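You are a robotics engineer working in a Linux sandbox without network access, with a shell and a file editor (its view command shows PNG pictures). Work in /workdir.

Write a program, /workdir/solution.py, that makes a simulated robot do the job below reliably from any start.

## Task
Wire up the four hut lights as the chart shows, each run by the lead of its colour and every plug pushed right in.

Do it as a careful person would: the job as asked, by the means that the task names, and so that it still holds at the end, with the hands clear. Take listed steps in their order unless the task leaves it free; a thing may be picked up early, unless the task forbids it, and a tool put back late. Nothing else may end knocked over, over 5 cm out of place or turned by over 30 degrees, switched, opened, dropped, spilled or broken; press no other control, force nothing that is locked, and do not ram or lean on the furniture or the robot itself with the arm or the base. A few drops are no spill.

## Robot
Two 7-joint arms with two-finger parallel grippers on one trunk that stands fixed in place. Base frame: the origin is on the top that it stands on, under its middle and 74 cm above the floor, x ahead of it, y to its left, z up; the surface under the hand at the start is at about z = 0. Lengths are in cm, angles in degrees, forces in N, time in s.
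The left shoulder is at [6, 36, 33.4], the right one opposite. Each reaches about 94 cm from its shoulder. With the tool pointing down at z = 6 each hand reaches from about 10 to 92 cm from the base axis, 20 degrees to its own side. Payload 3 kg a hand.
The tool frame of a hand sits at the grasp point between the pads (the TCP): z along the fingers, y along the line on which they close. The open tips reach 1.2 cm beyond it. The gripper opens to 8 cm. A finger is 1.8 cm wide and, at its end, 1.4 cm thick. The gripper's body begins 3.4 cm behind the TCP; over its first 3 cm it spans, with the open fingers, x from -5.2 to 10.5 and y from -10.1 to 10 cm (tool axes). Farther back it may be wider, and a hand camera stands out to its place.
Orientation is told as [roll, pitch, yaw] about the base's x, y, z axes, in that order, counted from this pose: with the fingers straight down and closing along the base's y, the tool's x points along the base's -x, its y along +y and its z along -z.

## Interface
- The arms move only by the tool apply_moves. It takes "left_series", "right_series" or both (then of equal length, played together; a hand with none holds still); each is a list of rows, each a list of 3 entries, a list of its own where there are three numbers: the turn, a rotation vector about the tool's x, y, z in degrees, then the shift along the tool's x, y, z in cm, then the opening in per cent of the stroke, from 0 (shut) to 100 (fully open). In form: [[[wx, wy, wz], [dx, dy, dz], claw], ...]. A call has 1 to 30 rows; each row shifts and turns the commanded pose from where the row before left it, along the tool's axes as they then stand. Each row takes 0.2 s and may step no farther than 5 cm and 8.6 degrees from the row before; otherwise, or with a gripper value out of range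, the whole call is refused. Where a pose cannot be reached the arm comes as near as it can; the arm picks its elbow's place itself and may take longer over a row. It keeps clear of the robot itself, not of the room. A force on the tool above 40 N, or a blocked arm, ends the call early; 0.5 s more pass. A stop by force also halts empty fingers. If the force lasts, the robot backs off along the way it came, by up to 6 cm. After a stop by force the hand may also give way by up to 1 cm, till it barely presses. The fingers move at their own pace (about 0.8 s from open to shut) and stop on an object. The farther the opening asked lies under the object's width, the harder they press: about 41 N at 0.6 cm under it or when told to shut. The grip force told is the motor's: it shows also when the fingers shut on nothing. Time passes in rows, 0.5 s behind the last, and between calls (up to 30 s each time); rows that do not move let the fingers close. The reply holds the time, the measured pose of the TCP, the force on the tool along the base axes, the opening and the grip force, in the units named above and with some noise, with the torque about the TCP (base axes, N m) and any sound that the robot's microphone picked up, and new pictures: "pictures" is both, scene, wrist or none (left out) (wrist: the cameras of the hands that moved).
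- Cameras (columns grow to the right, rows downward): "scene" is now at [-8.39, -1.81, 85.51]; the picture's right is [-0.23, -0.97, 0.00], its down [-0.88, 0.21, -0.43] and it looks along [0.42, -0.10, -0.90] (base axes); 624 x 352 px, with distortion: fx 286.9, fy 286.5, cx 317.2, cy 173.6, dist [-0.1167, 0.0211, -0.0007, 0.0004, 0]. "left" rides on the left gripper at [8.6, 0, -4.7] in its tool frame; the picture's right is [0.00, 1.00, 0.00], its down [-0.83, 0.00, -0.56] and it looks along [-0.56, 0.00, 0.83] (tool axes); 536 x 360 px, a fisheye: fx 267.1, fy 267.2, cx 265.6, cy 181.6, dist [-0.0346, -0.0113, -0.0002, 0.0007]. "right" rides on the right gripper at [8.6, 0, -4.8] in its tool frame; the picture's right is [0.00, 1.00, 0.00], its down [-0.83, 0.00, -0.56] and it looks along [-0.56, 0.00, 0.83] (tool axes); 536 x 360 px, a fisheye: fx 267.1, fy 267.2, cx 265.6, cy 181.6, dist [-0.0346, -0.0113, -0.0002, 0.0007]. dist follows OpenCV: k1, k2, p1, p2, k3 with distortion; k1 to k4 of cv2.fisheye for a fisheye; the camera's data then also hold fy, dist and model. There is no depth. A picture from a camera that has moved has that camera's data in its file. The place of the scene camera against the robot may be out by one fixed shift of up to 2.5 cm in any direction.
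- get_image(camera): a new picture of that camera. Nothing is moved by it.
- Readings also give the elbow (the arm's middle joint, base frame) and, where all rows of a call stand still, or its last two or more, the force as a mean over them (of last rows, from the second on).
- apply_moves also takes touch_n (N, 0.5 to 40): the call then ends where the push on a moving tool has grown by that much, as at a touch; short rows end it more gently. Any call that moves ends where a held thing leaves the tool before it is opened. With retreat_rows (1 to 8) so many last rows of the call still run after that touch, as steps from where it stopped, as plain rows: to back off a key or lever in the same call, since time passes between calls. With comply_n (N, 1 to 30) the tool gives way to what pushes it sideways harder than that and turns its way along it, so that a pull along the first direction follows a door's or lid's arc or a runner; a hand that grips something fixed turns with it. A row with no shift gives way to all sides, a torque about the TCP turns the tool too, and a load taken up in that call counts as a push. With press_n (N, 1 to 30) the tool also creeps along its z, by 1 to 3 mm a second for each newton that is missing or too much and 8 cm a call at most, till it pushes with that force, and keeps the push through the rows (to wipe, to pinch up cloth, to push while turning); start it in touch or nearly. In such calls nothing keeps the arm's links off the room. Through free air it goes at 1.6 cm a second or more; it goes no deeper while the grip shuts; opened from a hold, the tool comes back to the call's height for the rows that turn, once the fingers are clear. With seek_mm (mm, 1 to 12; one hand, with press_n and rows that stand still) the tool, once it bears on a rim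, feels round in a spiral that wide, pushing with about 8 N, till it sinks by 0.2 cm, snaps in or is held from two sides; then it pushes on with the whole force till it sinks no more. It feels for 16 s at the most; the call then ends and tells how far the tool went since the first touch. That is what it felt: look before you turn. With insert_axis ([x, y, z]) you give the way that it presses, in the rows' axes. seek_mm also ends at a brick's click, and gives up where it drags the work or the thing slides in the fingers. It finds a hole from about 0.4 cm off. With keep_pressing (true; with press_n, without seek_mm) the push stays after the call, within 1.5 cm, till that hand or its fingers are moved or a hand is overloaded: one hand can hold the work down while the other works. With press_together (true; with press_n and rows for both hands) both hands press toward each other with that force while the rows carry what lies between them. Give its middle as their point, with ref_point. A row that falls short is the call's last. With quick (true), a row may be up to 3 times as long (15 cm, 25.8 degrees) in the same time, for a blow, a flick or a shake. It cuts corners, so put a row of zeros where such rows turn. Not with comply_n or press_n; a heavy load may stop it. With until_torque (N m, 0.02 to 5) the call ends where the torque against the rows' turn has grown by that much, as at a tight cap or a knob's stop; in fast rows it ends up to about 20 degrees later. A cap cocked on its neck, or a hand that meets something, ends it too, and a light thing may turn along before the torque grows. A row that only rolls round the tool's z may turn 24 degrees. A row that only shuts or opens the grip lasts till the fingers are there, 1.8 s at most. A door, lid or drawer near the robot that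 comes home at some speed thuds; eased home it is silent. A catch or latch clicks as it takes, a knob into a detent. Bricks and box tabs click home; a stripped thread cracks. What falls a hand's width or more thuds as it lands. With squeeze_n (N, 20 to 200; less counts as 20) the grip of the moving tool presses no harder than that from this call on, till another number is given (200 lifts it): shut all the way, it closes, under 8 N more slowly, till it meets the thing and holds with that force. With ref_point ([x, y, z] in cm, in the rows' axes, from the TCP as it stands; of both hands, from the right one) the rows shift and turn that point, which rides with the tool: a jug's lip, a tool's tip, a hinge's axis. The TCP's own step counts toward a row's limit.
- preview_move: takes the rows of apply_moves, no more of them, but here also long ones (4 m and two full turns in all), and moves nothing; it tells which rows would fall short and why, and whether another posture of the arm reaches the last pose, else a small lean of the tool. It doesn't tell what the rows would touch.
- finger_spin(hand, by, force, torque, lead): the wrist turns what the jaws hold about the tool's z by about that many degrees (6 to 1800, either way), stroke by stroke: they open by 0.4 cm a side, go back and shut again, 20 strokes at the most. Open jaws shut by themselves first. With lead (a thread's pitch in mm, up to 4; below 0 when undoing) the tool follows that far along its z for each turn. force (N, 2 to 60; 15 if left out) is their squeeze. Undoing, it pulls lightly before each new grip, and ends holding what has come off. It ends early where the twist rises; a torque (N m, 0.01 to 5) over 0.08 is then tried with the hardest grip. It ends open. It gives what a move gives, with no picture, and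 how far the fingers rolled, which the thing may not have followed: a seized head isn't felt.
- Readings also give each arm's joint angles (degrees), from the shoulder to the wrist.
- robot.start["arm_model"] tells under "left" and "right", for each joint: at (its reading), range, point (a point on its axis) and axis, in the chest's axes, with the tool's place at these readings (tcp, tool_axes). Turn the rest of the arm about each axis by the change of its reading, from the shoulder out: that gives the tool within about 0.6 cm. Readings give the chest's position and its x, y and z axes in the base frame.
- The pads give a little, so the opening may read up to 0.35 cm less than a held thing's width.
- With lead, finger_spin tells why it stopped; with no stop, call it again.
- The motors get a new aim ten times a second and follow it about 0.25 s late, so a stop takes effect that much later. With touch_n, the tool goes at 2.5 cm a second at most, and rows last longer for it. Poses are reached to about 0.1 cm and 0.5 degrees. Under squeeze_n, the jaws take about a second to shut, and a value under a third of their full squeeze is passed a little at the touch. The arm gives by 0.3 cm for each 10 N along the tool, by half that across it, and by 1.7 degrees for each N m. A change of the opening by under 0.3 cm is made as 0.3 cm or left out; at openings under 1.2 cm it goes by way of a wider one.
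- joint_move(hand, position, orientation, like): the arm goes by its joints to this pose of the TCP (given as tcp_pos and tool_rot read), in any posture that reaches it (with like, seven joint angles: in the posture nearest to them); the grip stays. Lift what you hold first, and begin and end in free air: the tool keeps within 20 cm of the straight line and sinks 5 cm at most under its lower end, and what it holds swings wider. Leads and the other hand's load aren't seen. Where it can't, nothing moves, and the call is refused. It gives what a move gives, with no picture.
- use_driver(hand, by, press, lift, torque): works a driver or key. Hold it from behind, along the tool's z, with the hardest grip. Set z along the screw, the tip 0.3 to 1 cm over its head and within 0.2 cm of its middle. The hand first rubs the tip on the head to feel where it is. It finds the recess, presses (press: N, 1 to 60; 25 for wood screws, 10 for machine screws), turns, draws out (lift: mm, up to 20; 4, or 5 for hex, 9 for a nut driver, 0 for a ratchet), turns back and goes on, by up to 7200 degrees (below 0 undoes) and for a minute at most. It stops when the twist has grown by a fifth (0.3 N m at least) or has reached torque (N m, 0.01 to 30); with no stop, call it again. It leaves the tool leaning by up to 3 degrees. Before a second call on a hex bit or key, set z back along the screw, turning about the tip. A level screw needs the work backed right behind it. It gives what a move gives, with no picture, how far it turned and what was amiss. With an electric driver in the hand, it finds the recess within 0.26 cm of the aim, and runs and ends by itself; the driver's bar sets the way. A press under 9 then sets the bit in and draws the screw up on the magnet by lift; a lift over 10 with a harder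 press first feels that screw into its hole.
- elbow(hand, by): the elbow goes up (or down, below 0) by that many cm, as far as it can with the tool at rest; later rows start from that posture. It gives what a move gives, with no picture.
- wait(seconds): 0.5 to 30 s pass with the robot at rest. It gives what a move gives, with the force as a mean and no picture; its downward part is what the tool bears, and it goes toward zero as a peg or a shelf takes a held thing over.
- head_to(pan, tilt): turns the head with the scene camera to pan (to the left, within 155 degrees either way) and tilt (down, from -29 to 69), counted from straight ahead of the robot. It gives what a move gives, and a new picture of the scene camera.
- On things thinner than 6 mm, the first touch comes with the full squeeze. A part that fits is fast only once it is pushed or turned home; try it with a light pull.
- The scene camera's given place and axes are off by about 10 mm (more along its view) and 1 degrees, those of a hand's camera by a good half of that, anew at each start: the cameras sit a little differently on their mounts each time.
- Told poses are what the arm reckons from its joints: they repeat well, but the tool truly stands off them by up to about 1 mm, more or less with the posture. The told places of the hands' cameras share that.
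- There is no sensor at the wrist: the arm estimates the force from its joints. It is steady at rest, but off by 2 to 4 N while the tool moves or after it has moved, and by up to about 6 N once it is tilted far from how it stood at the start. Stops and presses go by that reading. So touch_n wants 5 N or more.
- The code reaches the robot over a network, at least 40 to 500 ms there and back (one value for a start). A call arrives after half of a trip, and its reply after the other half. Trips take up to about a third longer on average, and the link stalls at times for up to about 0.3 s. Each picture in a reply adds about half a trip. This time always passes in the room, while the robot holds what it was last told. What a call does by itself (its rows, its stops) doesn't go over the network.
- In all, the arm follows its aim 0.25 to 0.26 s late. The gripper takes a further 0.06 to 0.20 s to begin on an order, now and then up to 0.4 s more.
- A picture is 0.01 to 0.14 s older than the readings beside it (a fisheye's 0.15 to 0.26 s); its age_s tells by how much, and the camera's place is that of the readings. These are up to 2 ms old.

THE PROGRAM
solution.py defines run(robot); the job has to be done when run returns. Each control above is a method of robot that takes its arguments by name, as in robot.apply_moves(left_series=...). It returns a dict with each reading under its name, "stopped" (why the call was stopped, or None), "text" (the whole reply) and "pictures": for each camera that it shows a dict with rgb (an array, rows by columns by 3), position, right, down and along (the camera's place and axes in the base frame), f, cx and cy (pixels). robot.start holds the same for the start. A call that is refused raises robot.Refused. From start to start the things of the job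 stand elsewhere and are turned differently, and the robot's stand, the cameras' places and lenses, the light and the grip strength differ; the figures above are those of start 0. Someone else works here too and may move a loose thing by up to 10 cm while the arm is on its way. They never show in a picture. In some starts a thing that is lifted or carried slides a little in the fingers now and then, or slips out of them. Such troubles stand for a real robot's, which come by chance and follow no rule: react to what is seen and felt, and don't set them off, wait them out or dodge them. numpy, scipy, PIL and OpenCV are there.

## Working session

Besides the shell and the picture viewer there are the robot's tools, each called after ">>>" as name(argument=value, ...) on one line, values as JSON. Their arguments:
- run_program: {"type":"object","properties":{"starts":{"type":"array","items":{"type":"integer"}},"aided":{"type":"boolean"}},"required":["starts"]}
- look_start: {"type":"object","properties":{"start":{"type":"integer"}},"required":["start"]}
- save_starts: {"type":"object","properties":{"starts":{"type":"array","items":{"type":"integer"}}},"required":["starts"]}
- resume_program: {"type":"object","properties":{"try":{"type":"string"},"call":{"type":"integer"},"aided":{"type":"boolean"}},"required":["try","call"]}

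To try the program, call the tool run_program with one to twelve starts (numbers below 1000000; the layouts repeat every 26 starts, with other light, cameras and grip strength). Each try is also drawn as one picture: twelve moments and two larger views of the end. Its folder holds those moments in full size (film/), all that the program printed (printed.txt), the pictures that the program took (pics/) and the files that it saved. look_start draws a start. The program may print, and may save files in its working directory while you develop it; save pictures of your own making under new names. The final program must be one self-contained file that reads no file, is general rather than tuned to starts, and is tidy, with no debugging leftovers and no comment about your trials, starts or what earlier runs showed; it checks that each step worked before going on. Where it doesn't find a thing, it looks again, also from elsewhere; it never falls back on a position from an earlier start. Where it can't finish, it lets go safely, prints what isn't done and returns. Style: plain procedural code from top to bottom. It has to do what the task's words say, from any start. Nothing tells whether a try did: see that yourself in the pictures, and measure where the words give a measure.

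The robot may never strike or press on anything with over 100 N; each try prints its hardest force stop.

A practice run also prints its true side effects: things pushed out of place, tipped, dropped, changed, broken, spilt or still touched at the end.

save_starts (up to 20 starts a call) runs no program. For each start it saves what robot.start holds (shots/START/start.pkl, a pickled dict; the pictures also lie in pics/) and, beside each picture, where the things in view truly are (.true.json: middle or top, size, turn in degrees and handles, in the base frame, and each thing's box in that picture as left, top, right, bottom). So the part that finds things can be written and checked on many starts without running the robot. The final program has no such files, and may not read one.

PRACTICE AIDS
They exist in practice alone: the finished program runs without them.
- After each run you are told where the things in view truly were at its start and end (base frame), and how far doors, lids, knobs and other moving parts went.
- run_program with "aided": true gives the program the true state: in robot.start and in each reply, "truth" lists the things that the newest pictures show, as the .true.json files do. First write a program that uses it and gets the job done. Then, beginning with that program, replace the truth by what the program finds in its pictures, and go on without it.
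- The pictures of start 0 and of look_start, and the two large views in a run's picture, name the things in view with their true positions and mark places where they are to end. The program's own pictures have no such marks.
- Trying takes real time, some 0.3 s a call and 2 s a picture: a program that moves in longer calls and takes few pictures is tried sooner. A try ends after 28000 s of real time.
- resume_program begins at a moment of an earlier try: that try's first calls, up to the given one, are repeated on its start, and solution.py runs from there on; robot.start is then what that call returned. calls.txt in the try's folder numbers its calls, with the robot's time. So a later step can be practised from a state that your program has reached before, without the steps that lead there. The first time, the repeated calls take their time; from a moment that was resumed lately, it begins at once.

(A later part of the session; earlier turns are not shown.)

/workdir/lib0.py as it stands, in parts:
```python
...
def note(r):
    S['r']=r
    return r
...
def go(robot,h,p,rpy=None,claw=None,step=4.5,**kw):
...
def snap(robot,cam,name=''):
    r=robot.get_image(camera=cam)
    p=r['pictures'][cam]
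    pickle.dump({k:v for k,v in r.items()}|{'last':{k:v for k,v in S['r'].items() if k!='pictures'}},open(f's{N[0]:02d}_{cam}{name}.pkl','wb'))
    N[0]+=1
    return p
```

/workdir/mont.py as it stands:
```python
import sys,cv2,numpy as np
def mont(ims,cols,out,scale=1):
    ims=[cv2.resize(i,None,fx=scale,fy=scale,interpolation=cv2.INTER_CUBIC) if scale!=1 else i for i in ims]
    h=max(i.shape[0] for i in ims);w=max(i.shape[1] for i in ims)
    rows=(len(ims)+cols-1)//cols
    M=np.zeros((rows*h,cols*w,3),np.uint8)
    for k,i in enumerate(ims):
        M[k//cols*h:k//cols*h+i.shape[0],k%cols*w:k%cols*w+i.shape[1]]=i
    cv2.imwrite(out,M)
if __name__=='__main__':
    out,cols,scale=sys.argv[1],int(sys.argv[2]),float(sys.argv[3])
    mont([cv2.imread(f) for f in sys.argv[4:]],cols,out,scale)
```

>>> run_program(starts=[0], aided=true)

```text
start 0: the program ran to its end; ended at 29 s after 29 calls; force stops 1, the hardest at 49 N; side effects: pressed on wallx- with the arm or base; picture: runs/003_start0/film.png
truly, at the start (base frame, cm): black lead middle [26.6, -17.6, 0.3]; black plug middle [26.1, 8.9, 0.7], turned 180.0 degrees; black plug middle [26.4, -44.0, 0.7], turned -1.0 degrees; yellow lead middle [35.3, -24.1, 0.3]; yellow plug middle [33.1, 2.4, 0.7], turned 3.0 degrees; yellow plug middle [37.6, -50.7, 0.7], turned -173.0 degrees; blue lead middle [31.3, -12.9, 0.3]; blue plug middle [36.8, 12.6, 0.7], turned 157.0 degrees; blue plug middle [29.9, -39.5, 0.7], turned -21.0 degrees; red lead middle [28.5, 0.0, 0.3]; red plug middle [32.7, 26.2, 0.7], turned -26.0 degrees; red plug middle [24.4, -26.2, 0.7], turned 178.0 degrees; green lead middle [21.1, -14.3, 0.3]; green plug middle [19.6, 12.3, 0.7], turned -2.0 degrees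; green plug middle [22.6, -40.8, 0.7], turned -171.0 degrees; wiring chart middle [60.2, -7.2, 13.3], turned -85.0 degrees
truly, at the end (base frame, cm): black lead middle [26.6, -17.6, 0.3]; black plug middle [26.1, 8.9, 0.7], turned 180.0 degrees; black plug middle [26.4, -44.0, 0.7], turned -1.0 degrees; yellow lead middle [35.3, -24.1, 0.3]; yellow plug middle [33.1, 2.4, 0.7], turned 3.0 degrees; yellow plug middle [37.6, -50.7, 0.7], turned -173.0 degrees; blue lead middle [31.3, -12.9, 0.3]; blue plug middle [36.8, 12.6, 0.7], turned 157.0 degrees; blue plug middle [29.9, -39.5, 0.7], turned -21.0 degrees; red lead middle [28.5, 0.0, 0.3]; red plug middle [24.4, -26.2, 0.7], turned 178.0 degrees; green lead middle [21.1, -14.3, 0.3]; green plug middle [19.6, 12.3, 0.7], turned -2.0 degrees; green plug middle [22.6, -40.8, 0.7], turned -171.0 degrees; wiring chart middle [60.2, -7.2, 13.3], turned -85.0 degrees
0] -> [34.88, -49.12, 29.89] [0.2, 0.0, 0.4] F [1.3, 4.6, -0.6] gap 8.0 J [-16.1, -41.1, -8.3, 160.8, -6.1, 60.3, -19.7] stopped in row 4 (right hand): the force on the tool passed its limit at 49 N (the readings are from after the stop); the commanded pose is now the measured one t 14.9
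left go [ 30 -10  10] [0, -20, 0] -> [30.04, -9.97, 10.04] [0.1, -20.2, 0.1] F [0.7, -0.1, 1.3] gap 8.0 J [-45.3, -42.9, 118.9, 135.7, 45.1, 23.8, 40.5] None t 16.6
left go [ 30 -18  10] [0, -20, 0] -> [29.93, -17.92, 10.01] [0.2, -20.2, 0.1] F [0.1, 0.8, 1.2] gap 8.0 J [-54.3, -45.7, 125.2, 121.7, 34.0, 29.1, 51.9] None t 17.8
left go [30 15 20] [0, 0, 0] -> [30.35, 14.95, 19.88] [-0.5, 0.3, -0.2] F [-1.1, 0.0, -1.1] gap 8.0 J [2.1, -35.6, 45.5, 166.5, 36.0, 46.1, 14.8] None t 20.9
right go [ 33 -35  10] [0, -20, 0] -> [33.53, -44.28, 22.07] [-0.3, -6.2, -1.0] F [1.2, 1.7, -1.9] gap 8.0 J [16.1, -53.4, -44.4, 174.0, -43.6, 51.8, 13.4] stopped in row 3 (right hand): the arm was blocked (forearm on something outside); the commanded pose is now the measured one t 24.2
right go [ 33 -43  10] [0, -20, 0] -> [33.46, -44.33, 22.0] [-0.4, -6.0, -1.1] F [1.5, 2.3, -0.3] gap 8.0 J [16.1, -53.5, -44.5, 174.1, -43.9, 52.0, 13.6] stopped in row 1 (right hand): the arm was blocked (forearm on something outside); the commanded pose is now the measured one t 25.2
right go [ 33 -25  15] [0, 0, -90] -> [33.4, -44.35, 21.94] [-0.5, -5.9, -1.2] F [2.0, 1.0, 0.6] gap 8.0 J [16.1, -53.5, -44.5, 174.1, -44.1, 52.1, 13.8] stopped in row 1 (right hand): the arm was blocked (forearm on something outside); the commanded pose is now the measured one t 26.2
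right go [ 33 -25  15] [0, 0, 0] -> [33.32, -44.37, 21.87] [-0.7, -5.7, -1.2] F [1.4, 0.2, 0.5] gap 8.0 J [16.1, -53.5, -44.6, 174.2, -44.2, 52.3, 13.9] stopped in row 1 (right hand): the arm was blocked (forearm on something outside); the commanded pose is now the measured one t 27.2
right go [ 33 -15  15] [0, 0, 90] -> [33.23, -44.43, 21.8] [-0.9, -5.6, -1.2] F [1.6, 1.0, 0.5] gap 8.0 J [16.1, -53.5, -44.6, 174.2, -44.4, 52.5, 14.0] stopped in row 1 (right hand): the arm was blocked (forearm on something outside); the commanded pose is now the measured one t 28.1
right go [ 33 -15  15] [40, 0, 0] -> [33.17, -44.46, 21.71] [-1.1, -5.4, -1.2] F [1.0, 0.7, 1.5] gap 8.0 J [16.1, -53.5, -44.6, 174.3, -44.6, 52.7, 14.1] stopped in row 1 (right hand): the arm was blocked (forearm on something outside); the commanded pose is now the measured one t 28.9
```

```bash
cd /workdir; ls -R runs/003_start0; cat runs/003_start0/printed.txt | cut -c1-330 | head -60; cat runs/003_start0/calls.txt | cut -c1-200 | head -20
```

```text
runs/003_start0:
calls.txt
film
film.png
pics
printed.txt
s00_left.pkl
s01_right.pkl
s02_scene.pkl
s03_left.pkl
s04_left.pkl
s05_left.pkl
s06_left.pkl
s07_left.pkl
s08_right.pkl
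s09_right.pkl
s10_right.pkl
s11_right.pkl
s12_scene.pkl
solution.py

runs/003_start0/film:
00_0s.png
01_5s.png
02_5s.png
03_6s.png
04_11s.png
05_11s.png
06_17s.png
07_17s.png
08_24s.png
09_29s.png
10_29s.png
11_29s.png

runs/003_start0/pics:
000_left.json
000_left.png
000_right.json
000_right.png
000_scene.json
000_scene.png
003_left.json
003_left.png
006_right.json
006_right.png
007_scene.json
007_scene.png
009_left.json
009_left.png
012_left.json
012_left.png
014_left.json
014_left.png
018_left.json
018_left.png
020_left.json
020_left.png
024_right.json
024_right.png
026_right.json
026_right.png
028_right.json
028_right.png
032_right.json
032_right.png
033_scene.json
033_scene.png
/workdir/runs/003_start0 dict_keys(['stopped', 'text', 't', 'left_tcp_pos', 'left_tool_rot', 'left_contact_force', 'left_moment', 'left_finger_gap', 'left_gripper_force', 'left_joint angles', 'left_elbow', 'right_tcp_pos', 'right_tool_rot', 'right_contact_force', 'right_moment', 'right_finger_gap', 'right_gripper_force', 'right_
left go [45 10 36] [0, 0, 0] -> [45.08, 9.86, 36.08] [0.0, 0.0, 0.0] F [-0.3, 1.0, 0.1] gap 8.0 J [28.8, -14.6, 4.6, 130.3, 1.3, 64.3, 32.7] None t 2.4
left go [35 10 30] [0, 0, 0] -> [34.96, 10.08, 29.89] [0.0, -0.2, 0.1] F [0.8, -0.2, -0.8] gap 8.0 J [32.3, -26.2, 9.3, 150.1, 4.9, 55.7, 38.0] None t 3.6
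t: 3.6
left_tcp_pos: [34.96, 10.08, 29.89]
left_tool_rot: [0.0, -0.2, 0.1]
left_contact_force: [0.8, -0.2, -0.8]
left_moment: [0.1, 0.11, 0.13]
left_finger_gap: 8.0
left_gripper_force: 0.0
left_joint angles: [32.3, -26.2, 9.3, 150.1, 4.9, 55.7, 38.0]
left_elbow: [-0.29, 38.39, 65.41]
right_tcp_pos: [48.08, -45.03, 33.08]
right_tool_rot: [0.0, 0.1, 0.1]
right_contact_force: [0.2, 1.4, 0.2]
right_moment: [-0.12, -0.06, -0.16]
right_finger_gap: 8.0
right_gripper_force: 0.0
right_joint angles: [-11.6, -20.1, -0.5, 140.2, -0.2, 60.0, -12.0]
right_elbow: [2.99, -35.41, 65.89]
left joints allow a turn about the tool's z of: [300.0, -120.0]
chest position: [0.01, -0.01, 33.4]
chest axes: [[1.0, 0.0, 0.0], [0.0, 1.0, 0.0], [0.0, 0.0, 1.0]]
head pan, tilt: [-13.3, 64.7]
right go [ 35 -35  30] [0, 0, 0] -> [34.93, -34.97, 30.0] [-0.1, -0.1, 0.0] F [-1.0, 1.7, 0.1] gap 8.0 J [-4.6, -47.9, 6.6, 164.6, 5.4, 63.2, -2.6] None t 5.4
left go [30 20 10] [0, -20, 0] -> [29.88, 20.11, 10.06] [-0.2, -19.6, 0.0] F [0.2, 1.2, 1.0] gap 8.0 J [-28.1, -31.5, 100.6, 171.0, 103.6, 12.4, -27.6] None t 9.8
left go [30 10 10] [0, -20, 0] -> [30.06, 9.92, 9.9] [0.5, -20.2, -0.2] F [-0.3, 1.6, 0.2] gap 8.0 J [-31.1, -35.4, 108.6, 162.0, 79.4, 13.5, 3.2] None t 11.4
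left go [30  0 10] [0, -20, 0] -> [30.02, -0.02, 10.07] [0.1, -20.1, 0.1] F [1.2, 1.3, 0.1] gap 8.0 J [-33.3, -45.3, 110.5, 149.4, 67.8, 23.4, 19.7] None t 13.0
right go [ 35 -50  30] [0, 0, 0] -> [34.88, -49.12, 29.89] [0.2, 0.0, 0.4] F [1.3, 4.6, -0.6] gap 8.0 J [-16.1, -41.1, -8.3, 160.8, -6.1, 60.3, -19.7] stopped in row 4 (right hand): the force on the tool passed its limit at 49 N (the readings are from after the stop); the commanded pose is now the measured one t 14.9
left go [ 30 -10  10] [0, -20, 0] -> [30.04, -9.97, 10.04] [0.1, -20.2, 0.1] F [0.7, -0.1, 1.3] gap 8.0 J [-45.3, -42.9, 118.9, 135.7, 45.1, 23.8, 40.5] None t 16.6
left go [ 30 -18  10] [0, -20, 0] -> [29.93, -17.92, 10.01] [0.2, -20.2, 0.1] F [0.1, 0.8, 1.2] gap 8.0 J [-54.3, -45.7, 125.2, 121.7, 34.0, 29.1, 51.9] None t 17.8
left go [30 15 20] [0, 0, 0] -> [30.35, 14.95, 19.88] [-0.5, 0.3, -0.2] F [-1.1, 0.0, -1.1] gap 8.0 J [2.1, -35.6, 45.5, 166.5, 36.0, 46.1, 14.8] None t 20.9
right go [ 33 -35  10] [0, -20, 0] -> [33.53, -44.28, 22.07] [-0.3, -6.2, -1.0] F [1.2, 1.7, -1.9] gap 8.0 J [16.1, -53.4, -44.4, 174.0, -43.6, 51.8, 13.4] stopped in row 3 (right hand): the arm was blocked (forearm on something outside); the commanded pose is now the measured one t 24.2
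right go [ 33 -43  10] [0, -20, 0] -> [33.46, -44.33, 22.0] [-0.4, -6.0, -1.1] F [1.5, 2.3, -0.3] gap 8.0 J [16.1, -53.5, -44.5, 174.1, -43.9, 52.0, 13.6] stopped in row 1 (right hand): the arm was blocked (forearm on something outside); the commanded pose is now the measured one t 25.2
right go [ 33 -25  15] [0, 0, -90] -> [33.4, -44.35, 21.94] [-0.5, -5.9, -1.2] F [2.0, 1.0, 0.6] gap 8.0 J [16.1, -53.5, -44.5, 174.1, -44.1, 52.1, 13.8] stopped in row 1 (right hand): the arm was blocked (forearm on something outside); the commanded pose is now the measured one t 26.2
right go [ 33 -25  15] [0, 0, 0] -> [33.32, -44.37, 21.87] [-0.7, -5.7, -1.2] F [1.4, 0.2, 0.5] gap 8.0 J [16.1, -53.5, -44.6, 174.2, -44.2, 52.3, 13.9] stopped in row 1 (right hand): the arm was blocked (forearm on something outside); the commanded pose is now the measured one t 27.2
right go [ 33 -15  15] [0, 0, 90] -> [33.23, -44.43, 21.8] [-0.9, -5.6, -1.2] F [1.6, 1.0, 0.5] gap 8.0 J [16.1, -53.5, -44.6, 174.2, -44.4, 52.5, 14.0] stopped in row 1 (right hand): the arm was blocked (forearm on something outside); the commanded pose is now the measured one t 28.1
right go [ 33 -15  15] [40, 0, 0] -> [33.17, -44.46, 21.71] [-1.1, -5.4, -1.2] F [1.0, 0.7, 1.5] gap 8.0 J [16.1, -53.5, -44.6, 174.3, -44.6, 52.7, 14.1] stopped in row 1 (right hand): the arm was blocked (forearm on something outside); the commanded pose is now the measured one t 28.9
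1 2.4 s apply_moves
2 3.6 s apply_moves
3 3.8 s get_image
4 5.4 s apply_moves
5 5.5 s get_image
6 5.7 s get_image
7 9.8 s apply_moves
8 10.0 s get_image
9 11.4 s apply_moves
10 11.7 s get_image
11 13.0 s apply_moves
12 13.1 s get_image
13 14.9 s apply_moves
14 16.6 s apply_moves
15 16.7 s get_image
16 17.8 s apply_moves
17 17.9 s get_image
18 20.9 s apply_moves
19 24.2 s apply_moves
20 24.4 s get_image
```

View /workdir/runs/003_start0/film.png

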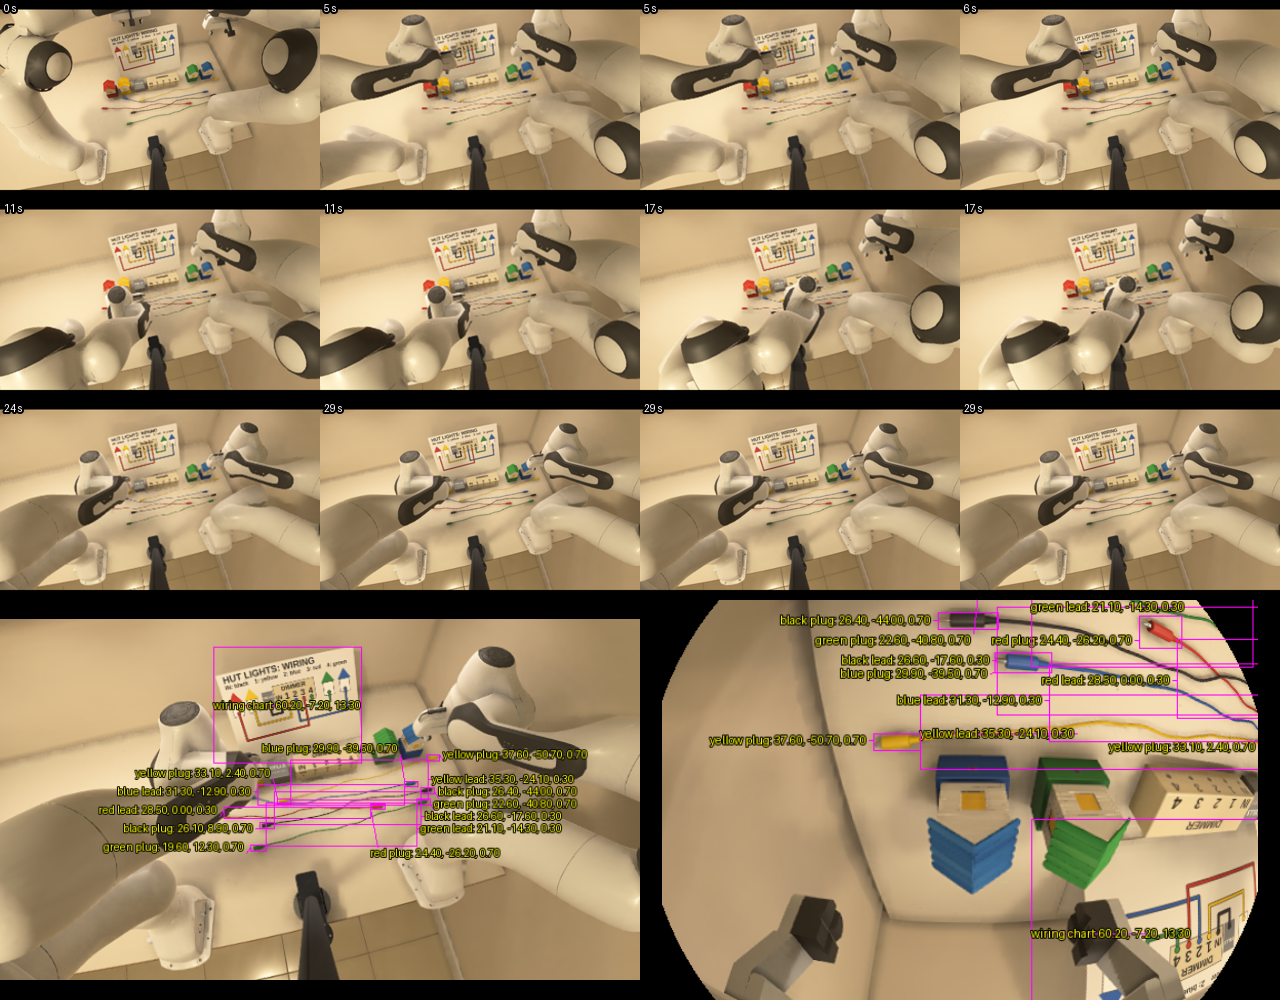

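```bash
cd /workdir; cat > show.py <<'E'
import sys,cv2,numpy as np
from mont import mont
out,cols,scale=sys.argv[1],int(sys.argv[2]),float(sys.argv[3])
ims=[]
for f in sys.argv[4:]:
    i=cv2.imread(f)
    if 'scene' not in f and 'film' not in f: i=i[::-1,::-1].copy()
    i=cv2.resize(i,None,fx=scale,fy=scale,interpolation=cv2.INTER_CUBIC)
    cv2.putText(i,f.split('/')[-1][:-4],(4,16),0,.55,(255,0,255),2)
    ims.append(i)
mont(ims,cols,out)
E
P=runs/003_start0/pics; python3 show.py v/a.png 2 1.7 $P/009_left.png $P/012_left.png $P/014_left.png $P/020_left.png
```

```text
(no output)
```

View /workdir/v/a.png

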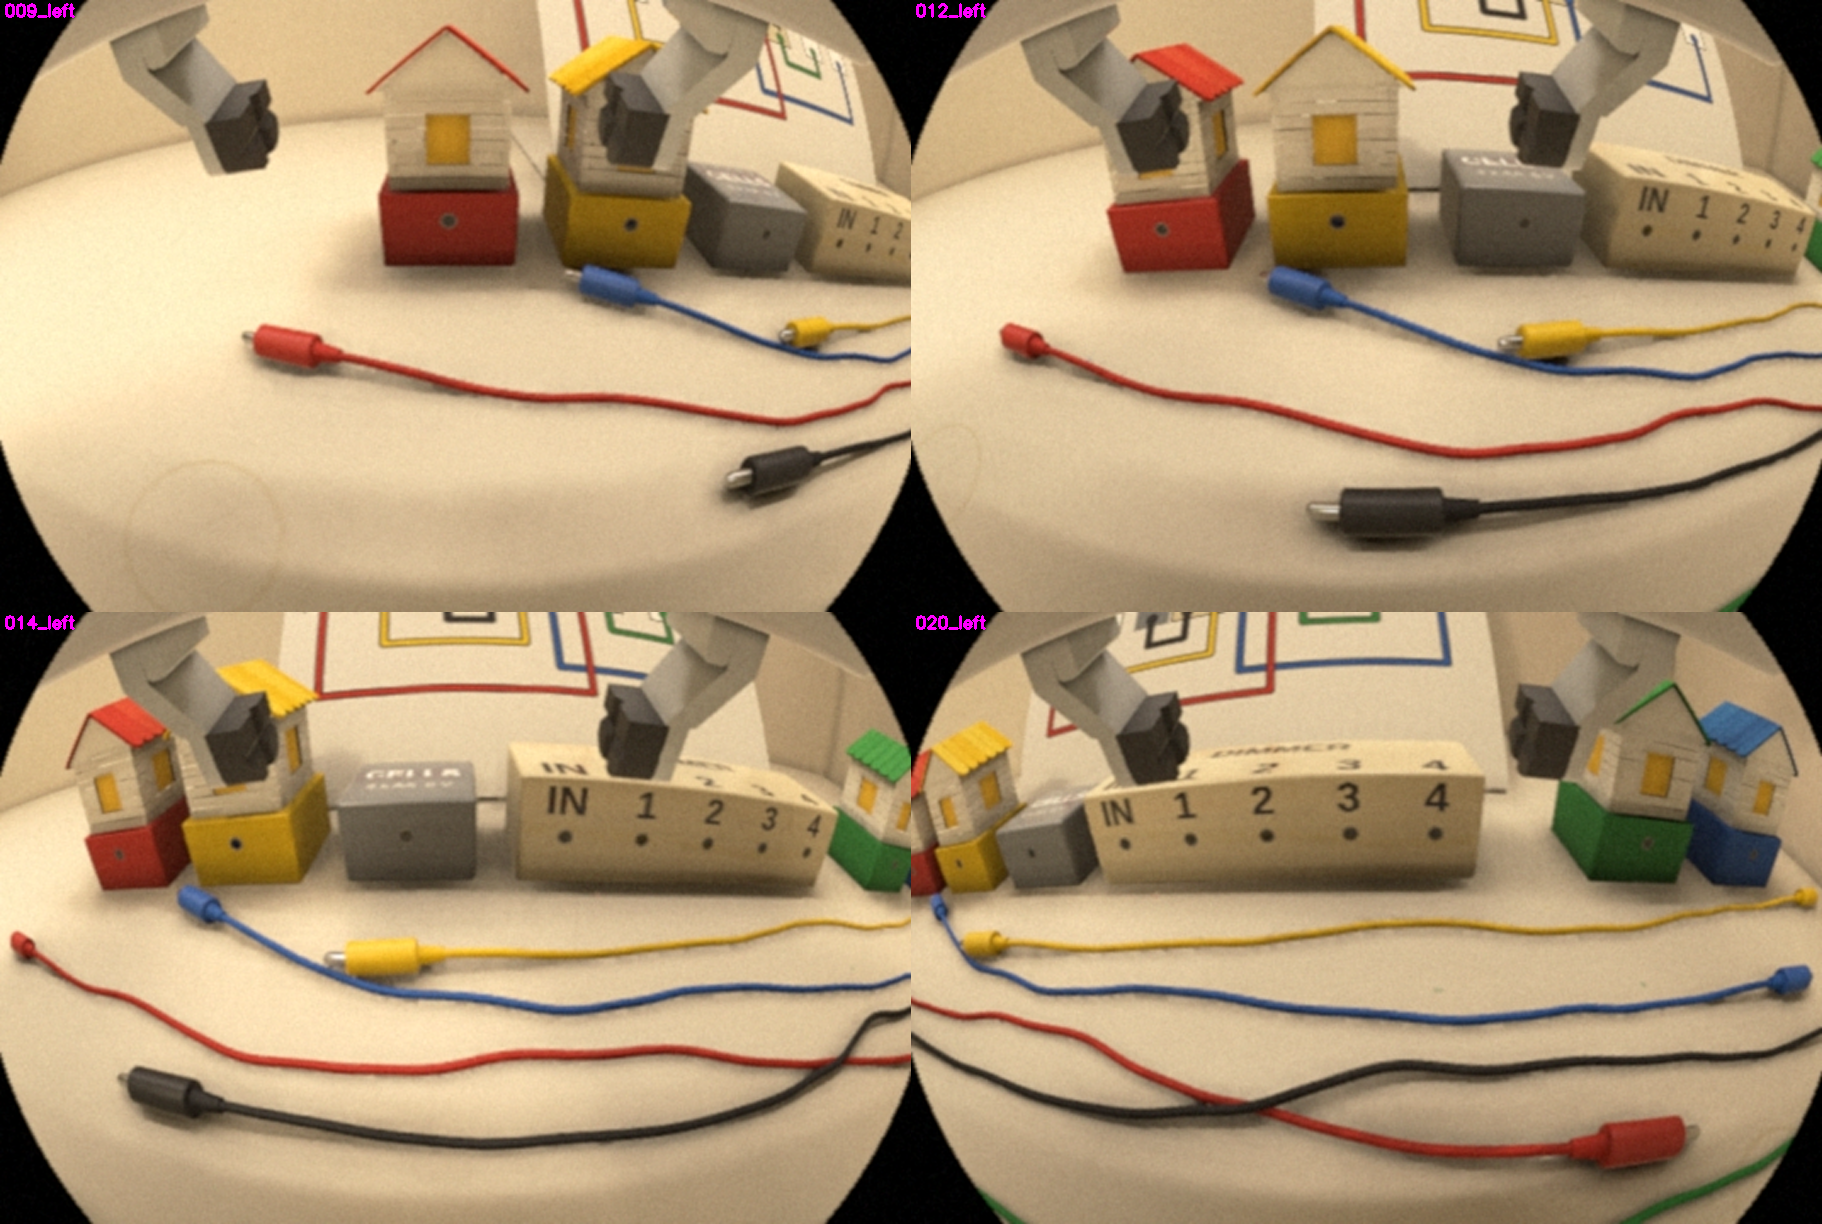

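```bash
cd /workdir; cat > cam.py <<'E'
import numpy as np, cv2, json, pickle
def load(f):
    c=json.load(open(f[:-4]+'.json'))
    c={k:(np.array(v) if isinstance(v,list) else v) for k,v in c.items()}
    c['rgb']=cv2.imread(f)[:,:,::-1].copy()
    return c
def axes(c): return np.array([c['right'],c['down'],c['along']])
def project(c,P):
    q=(np.asarray(P,float)-c['position'])@axes(c).T
    k=c['dist']
    if c['model']=='fisheye':
        r=np.hypot(q[...,0],q[...,1])+1e-12; t=np.arctan2(r,q[...,2]); t2=t*t
        s=t*(1+t2*(k[0]+t2*(k[1]+t2*(k[2]+t2*k[3]))))/r
        x,y=q[...,0]*s,q[...,1]*s
    else:
        a,b=q[...,0]/q[...,2],q[...,1]/q[...,2]; r2=a*a+b*b
        s=1+r2*(k[0]+r2*(k[1]+r2*k[4]))
        x=a*s+2*k[2]*a*b+k[3]*(r2+2*a*a); y=b*s+k[2]*(r2+2*b*b)+2*k[3]*a*b
    return np.stack([c['cx']+c['f']*x,c['cy']+c['fy']*y],-1)
def ray(c,uv):
    uv=np.asarray(uv,float); x=(uv[...,0]-c['cx'])/c['f']; y=(uv[...,1]-c['cy'])/c['fy']; k=c['dist']
    if c['model']=='fisheye':
        d=np.hypot(x,y)+1e-12; t=d.copy()
        for _ in range(12):
            t2=t*t; t=d/(1+t2*(k[0]+t2*(k[1]+t2*(k[2]+t2*k[3]))))
        q=np.stack([x/d*np.sin(t),y/d*np.sin(t),np.cos(t)],-1)
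    else:
        a,b=x.copy(),y.copy()
        for _ in range(15):
            r2=a*a+b*b; s=1+r2*(k[0]+r2*(k[1]+r2*k[4]))
            a,b=(x-2*k[2]*a*b-k[3]*(r2+2*a*a))/s,(y-k[2]*(r2+2*b*b)-2*k[3]*a*b)/s
        q=np.stack([a,b,np.ones_like(a)],-1); q/=np.linalg.norm(q,axis=-1,keepdims=True)
    return q@axes(c)
def onz(c,uv,z):
    d=ray(c,uv); return c['position']+d*((z-c['position'][2])/d[...,2])[...,None]
def tri(obs):
    A=np.zeros((3,3));b=np.zeros(3)
    for c,uv in obs:
        d=ray(c,uv);M=np.eye(3)-np.outer(d,d);A+=M;b+=M@c['position']
    P=np.linalg.solve(A,b)
    return P,[round(float(np.linalg.norm(project(c,P)-uv)),1) for c,uv in obs]
E
python3 -c "
from cam import *
np.set_printoptions(precision=2,suppress=True)
P='runs/003_start0/pics/'
C=[load(P+n+'_left.png') for n in ('009','012','014','020')]
def o(i,x,y):
    x-=911*(i%2); y-=612*(i//2)
    return C[i],np.array([535-((x+.5)/1.7-.5),359-((y+.5)/1.7-.5)])
print('red sock',tri([o(0,448,220),o(1,1161,229),o(2,119,855)]))
print('yel sock',tri([o(0,631,224),o(1,1337,221),o(2,236,843),o(3,959,862)]))
print('cell sock',tri([o(0,766,234),o(1,1524,222),o(2,405,836),o(3,1031,853)]))
print('IN',tri([o(1,1647,231),o(2,565,836),o(3,1124,843)]))
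print('1',tri([o(1,1696,235),o(2,641,839),o(3,1190,839)]))
print('2',tri([o(2,707,843),o(3,1266,835)]))
print('3',tri([o(2,762,848),o(3,1350,833)]))
print('4',tri([o(2,806,853),o(3,1435,833)]))
print('yel ridge',tri([o(0,614,37),o(1,1333,27)]))
print('red ridge',tri([o(0,447,27),o(1,1136,52)]))
print('red eave R',tri([o(0,528,91),o(1,1203,99)]))
print('red base BL',tri([o(0,385,265),o(1,1124,271)]), 'BR',tri([o(0,516,265),o(1,1226,269)]),'TL',tri([o(0,378,194),o(1,1108,207)]),'TR',tri([o(0,519,193),o(1,1217,198)]))
print('yel base BL',tri([o(0,562,266),o(1,1274,266)]), 'BR',tri([o(0,676,268),o(1,1405,265)]),'TL',tri([o(0,562,197),o(1,1268,194)]),'TR',tri([o(0,690,198),o(1,1409,192)]))
print('dim TL',tri([o(2,507,776),o(3,1091,792)]),'TR',tri([o(2,837,812),o(3,1483,776)]))
print('cell TL',tri([o(2,339,805),o(1,1458,189)]),'TR',tri([o(2,477,800),o(1,1587,191)]))
for x,y in ((1307,509),(1341,509),(1442,509),(1479,508)): print(onz(*o(1,x,y),.7))
"

```

```text
red sock (array([39.68, 20.51,  2.18]), [0.8, 0.5, 0.9])
yel sock (array([39.67, 11.41,  2.24]), [0.9, 0.7, 0.4, 0.8])
cell sock (array([39.54,  2.4 ,  2.35]), [0.9, 1.2, 0.6, 1.5])
IN (array([39.47, -5.11,  2.4 ]), [0.4, 0.5, 0.9])
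1 (array([39.48, -9.09,  2.41]), [0.6, 0.5, 1.2])
2 (array([ 39.42, -13.07,   2.45]), [0.7, 0.8])
3 (array([ 39.37, -17.06,   2.49]), [0.5, 0.6])
4 (array([ 39.34, -21.  ,   2.51]), [0.3, 0.4])
yel ridge (array([44.62, 11.74, 11.34]), [0.3, 0.3])
red ridge (array([40.01, 20.52, 11.36]), [0.6, 0.5])
red eave R (array([39.45, 17.12,  8.6 ]), [0.2, 0.2])
red base BL (array([39.79, 23.72, -0.3 ]), [0.2, 0.2]) BR (array([39.25, 17.15,  0.02]), [0.2, 0.2]) TL (array([40.09, 23.81,  3.52]), [0.6, 0.5]) TR (array([39.81, 17.19,  3.65]), [0.1, 0.0])
yel base BL (array([39.61, 14.72, -0.15]), [0.5, 0.5]) BR (array([39.47,  8.18, -0.03]), [0.2, 0.3]) TL (array([40.77, 14.88,  3.23]), [1.2, 1.2]) TR (array([39.96,  8.09,  3.78]), [1.3, 1.5])
dim TL (array([41.27, -2.38,  4.78]), [0.4, 0.4]) TR (array([ 39.48, -23.03,   5.44]), [0.8, 1.1])
cell TL (array([40.45,  5.7 ,  3.66]), [0.2, 0.2]) TR (array([39.9 , -0.92,  4.1 ]), [1.3, 1.2])
[26.07 11.57  0.7 ]
[26.1  10.68  0.7 ]
[26.04  8.04  0.7 ]
[25.99  7.04  0.7 ]
```

```bash
cd /workdir; cat > ex.py <<'E'
def run(robot):
    note(robot.start)
    go(robot,'left',[45,10,36],[0,0,0])
    go(robot,'right',[40,-22,30],[0,0,0])
    go(robot,'right',[38,-22,15],[0,0,0],claw=20)
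    go(robot,'left',[38,5,30],[0,0,-90])
    go(robot,'left',[38,0,25],[0,-55,-90]); snap(robot,'left')
    go(robot,'left',[38,-8,20],[0,-55,-90]); snap(robot,'left')
    go(robot,'left',[38,0,25],[0,-55,-90])
    go(robot,'right',[38,-18,15],[0,0,-90],claw=100); snap(robot,'left')
    go(robot,'right',[38,-18,15],[0,0,-90],claw=30); snap(robot,'left')
    go(robot,'right',[38,-22,15],[0,0,0],claw=30)
    go(robot,'right',[38,-18,15],[0,0,90],claw=30); snap(robot,'left')
    snap(robot,'right')
    go(robot,'right',[38,-18,15],[0,0,90],claw=0); snap(robot,'right')
    print(robot.preview_move(right_series=[[[0,0,0],[0,0,5],0]]))
E
cat lib0.py ex.py > solution.py
```

```text
(no output)
```

>>> run_program(starts=[0])

```text
start 0: the program ran to its end; ended at 26 s after 20 calls; force stops 0; side effects: none; picture: runs/004_start0/film.png
truly, at the start (base frame, cm): black lead middle [26.6, -17.6, 0.3]; black plug middle [26.1, 8.9, 0.7], turned 180.0 degrees; black plug middle [26.4, -44.0, 0.7], turned -1.0 degrees; yellow lead middle [35.3, -24.1, 0.3]; yellow plug middle [33.1, 2.4, 0.7], turned 3.0 degrees; yellow plug middle [37.6, -50.7, 0.7], turned -173.0 degrees; blue lead middle [31.3, -12.9, 0.3]; blue plug middle [36.8, 12.6, 0.7], turned 157.0 degrees; blue plug middle [29.9, -39.5, 0.7], turned -21.0 degrees; red lead middle [28.5, 0.0, 0.3]; red plug middle [32.7, 26.2, 0.7], turned -26.0 degrees; red plug middle [24.4, -26.2, 0.7], turned 178.0 degrees; green lead middle [21.1, -14.3, 0.3]; green plug middle [19.6, 12.3, 0.7], turned -2.0 degrees; green plug middle [22.6, -40.8, 0.7], turned -171.0 degrees; wiring chart middle [60.2, -7.2, 13.3], turned -85.0 degrees
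truly, at the end (base frame, cm): black lead middle [26.6, -17.6, 0.3]; black plug middle [26.1, 8.9, 0.7], turned 180.0 degrees; black plug middle [26.4, -44.0, 0.7], turned -1.0 degrees; yellow lead middle [35.3, -24.1, 0.3]; yellow plug middle [33.1, 2.4, 0.7], turned 3.0 degrees; yellow plug middle [37.6, -50.7, 0.7], turned -173.0 degrees; blue lead middle [31.3, -12.9, 0.3]; blue plug middle [36.8, 12.6, 0.7], turned 157.0 degrees; blue plug middle [29.9, -39.5, 0.7], turned -21.0 degrees; red lead middle [28.5, 0.0, 0.3]; red plug middle [32.7, 26.2, 0.7], turned -26.0 degrees; red plug middle [24.4, -26.2, 0.7], turned 178.0 degrees; green lead middle [21.1, -14.3, 0.3]; green plug middle [19.6, 12.3, 0.7], turned -2.0 degrees; green plug middle [22.6, -40.8, 0.7], turned -171.0 degrees; wiring chart middle [60.2, -7.2, 13.3], turned -85.0 degrees
left go [45 10 36] [0, 0, 0] -> [44.99, 9.96, 35.94] [-0.1, 0.0, 0.1] F [0.3, -0.3, -0.6] gap 8.0 J [28.8, -14.8, 4.6, 130.7, 1.4, 64.0, 32.7] None t 1.7
right go [ 40 -22  30] [0, 0, 0] -> [39.95, -22.06, 30.04] [-0.2, -0.1, 0.0] F [0.7, -0.2, 0.6] gap 8.0 J [3.3, -31.7, 18.6, 153.1, 11.2, 57.7, 13.3] None t 3.6
right go [ 38 -22  15] [0, 0, 0] -> [38.0, -21.92, 14.97] [0.3, 0.2, 0.0] F [0.4, 0.0, 0.2] gap 1.55 J [3.2, -13.3, 23.2, 165.0, 12.0, 27.8, 15.1] None t 5.0
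left go [38  5 30] [0, 0, -90] -> [37.98, 4.97, 29.99] [-0.1, 0.1, -90.2] F [1.2, 0.8, -0.3] gap 8.0 J [42.2, -15.3, 1.9, 140.4, 0.6, 55.0, -46.6] None t 8.0
left go [38  0 25] [0, -55, -90] -> [38.06, -0.01, 25.04] [0.2, -55.2, -89.7] F [-0.6, 1.4, 0.1] gap 8.0 J [69.3, -10.7, -27.0, 150.0, 94.1, 33.3, -130.4] None t 10.1
left go [38 -8 20] [0, -55, -90] -> [37.94, -8.05, 19.98] [-0.2, -55.0, -90.0] F [0.6, 2.0, -0.5] gap 8.0 J [72.2, 6.7, -22.8, 138.9, 109.1, 36.4, -137.2] None t 11.5
left go [38  0 25] [0, -55, -90] -> [38.05, 0.03, 25.03] [-0.2, -55.0, -90.0] F [0.2, 1.0, 0.4] gap 8.0 J [67.1, -10.5, -25.2, 150.0, 93.1, 34.2, -129.7] None t 13.2
right go [ 38 -18  15] [0, 0, -90] -> [38.03, -18.03, 14.98] [0.0, -0.3, -90.2] F [1.3, 0.9, -1.0] gap 8.0 J [-8.9, -12.3, 41.9, 161.6, 16.5, 28.8, 108.1] None t 16.2
right go [ 38 -18  15] [0, 0, -90] -> [38.03, -18.03, 14.98] [0.2, 0.2, -90.0] F [0.6, 0.5, 0.8] gap 2.42 J [-8.4, -12.3, 41.5, 161.8, 17.5, 28.4, 107.0] None t 17.7
right go [ 38 -22  15] [0, 0, 0] -> [38.01, -21.92, 14.92] [-0.1, 0.2, 0.5] F [0.5, 3.2, 0.2] gap 2.42 J [4.1, -13.1, 22.1, 164.9, 10.5, 27.9, 16.0] None t 21.0
right go [ 38 -18  15] [0, 0, 90] -> [38.03, -18.03, 15.13] [0.0, 0.0, 89.8] F [1.1, 1.9, -0.1] gap 2.42 J [18.4, -10.1, 11.9, 162.0, 4.4, 27.9, -63.6] None t 24.2
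right go [ 38 -18  15] [0, 0, 90] -> [37.99, -18.04, 15.02] [0.0, 0.0, 89.6] F [-0.2, 1.5, 0.4] gap 0.0 J [18.3, -9.9, 11.9, 162.1, 4.4, 27.6, -63.4] None t 25.9
{'stopped': None, 'text': 'every row is in reach', 'every row is in reach': '', 'pictures': {}}
```

```bash
cd /workdir; P=runs/004_start0/pics; ls $P/*.png; python3 show.py v/a.png 3 1.15 $(ls $P/*.png | grep -v 000_ | head -6)
```

```text
runs/004_start0/pics/000_left.png
runs/004_start0/pics/000_right.png
runs/004_start0/pics/000_scene.png
runs/004_start0/pics/007_left.png
runs/004_start0/pics/009_left.png
runs/004_start0/pics/013_left.png
runs/004_start0/pics/015_left.png
runs/004_start0/pics/019_left.png
runs/004_start0/pics/020_right.png
runs/004_start0/pics/022_right.png
```

View /workdir/v/a.png

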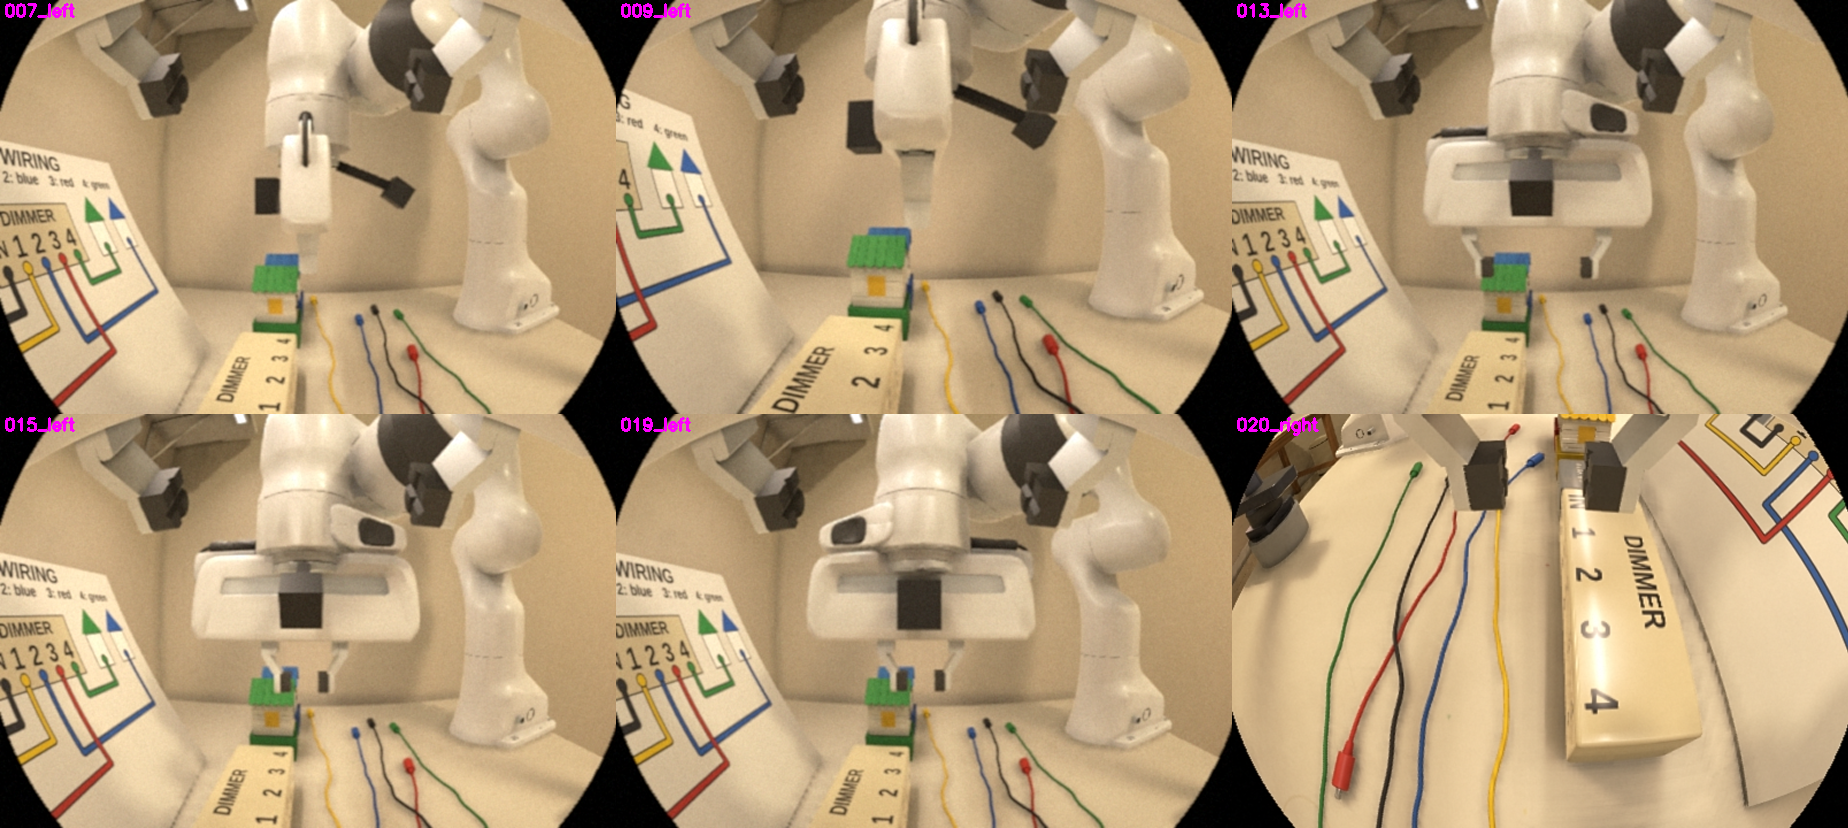

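```bash
cd /workdir; python3 -c "
from cam import *
from mont import mont
P='runs/004_start0/pics/'
def rect(f,tcp,yoff,w=13):
    c=load(P+f); k=36
    u=np.arange(-w,w,1/k); v=np.arange(-14,3,1/k)
    U,V=np.meshgrid(u,v)
    W=np.stack([tcp[0]-U,tcp[1]+yoff+0*U,tcp[2]-V],-1)
    m=project(c,W).astype(np.float32)
    im=cv2.remap(c['rgb'][:,:,::-1],m[...,0],m[...,1],cv2.INTER_CUBIC).copy()
    for a in range(-w,w):
        x=int((a+w)*k); cv2.line(im,(x,0),(x,im.shape[0]),(255,255,0) if a%5==0 else (160,120,60),1); cv2.putText(im,str(a),(x,12),0,.4,(0,0,255),1)
    for a in range(-14,3):
        y=int((a+14)*k); cv2.line(im,(0,y),(im.shape[1],y),(255,255,0) if a%5==0 else (160,120,60),1); cv2.putText(im,str(a),(0,y),0,.4,(0,0,255),1)
    return im
mont([rect('009_left.png',[38,-21.92,14.97],1.5),rect('007_left.png',[38,-21.92,14.97],9),rect('013_left.png',[38.03,-18.03,14.98],1.5),rect('015_left.png',[38.03,-18.03,14.98],1)],2,'v/a.png')
"

```

```text
(no output)
```

View /workdir/v/a.png

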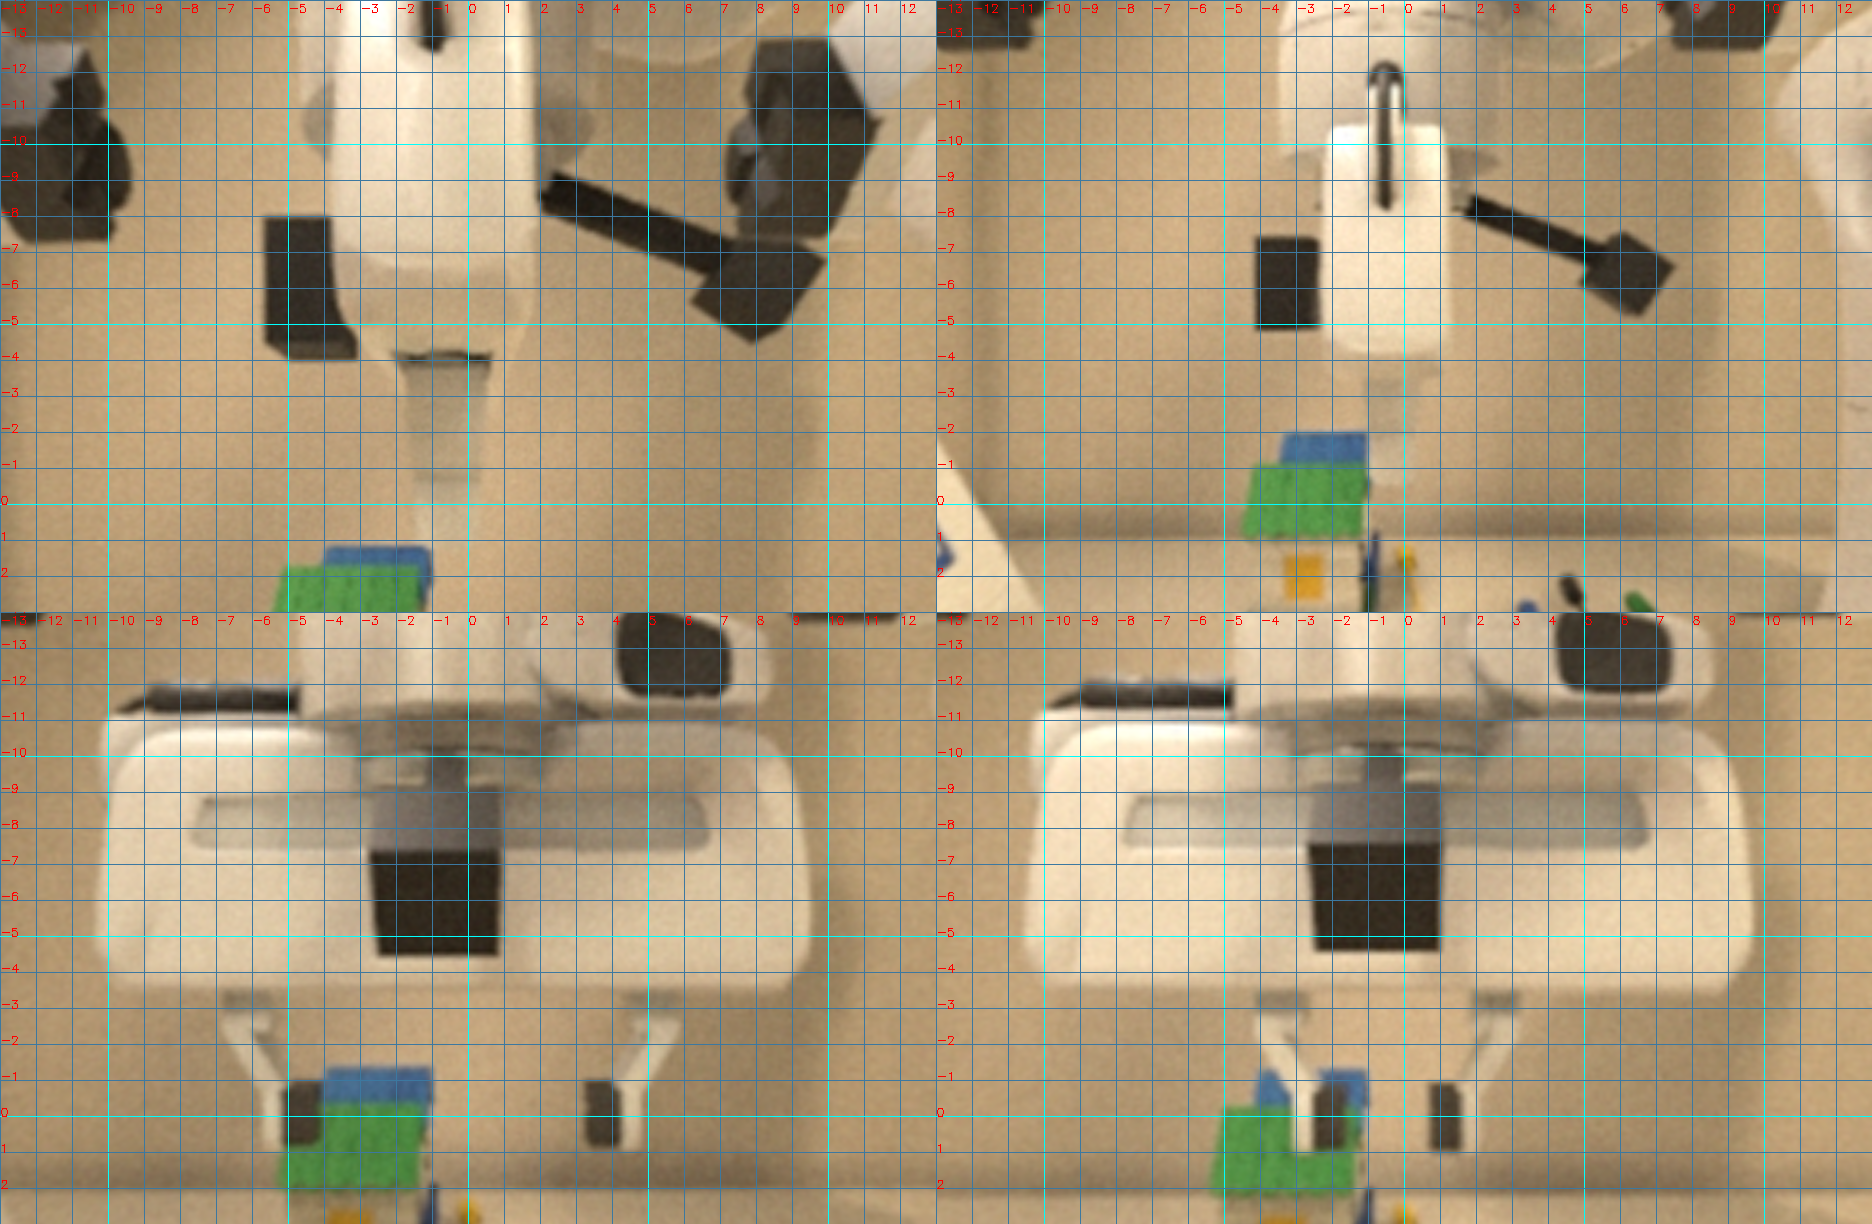

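```bash
cd /workdir; python3 -c "
from cam import *
from mont import mont
P='runs/004_start0/pics/'
a=cv2.imread(P+'020_right.png')[::-1,::-1][0:110,170:380]
b=cv2.imread(P+'022_right.png')[::-1,::-1][0:110,170:380]
c=cv2.imread(P+'007_left.png')[::-1,::-1][10:120,60:270]
d=cv2.imread(P+'009_left.png')[::-1,::-1][185:295,130:340]
f=lambda i:np.clip(255*(i/255.)**.6,0,255).astype(np.uint8)
mont([f(a),f(b),f(c),d],2,'v/a.png',4)
"

```

```text
(no output)
```

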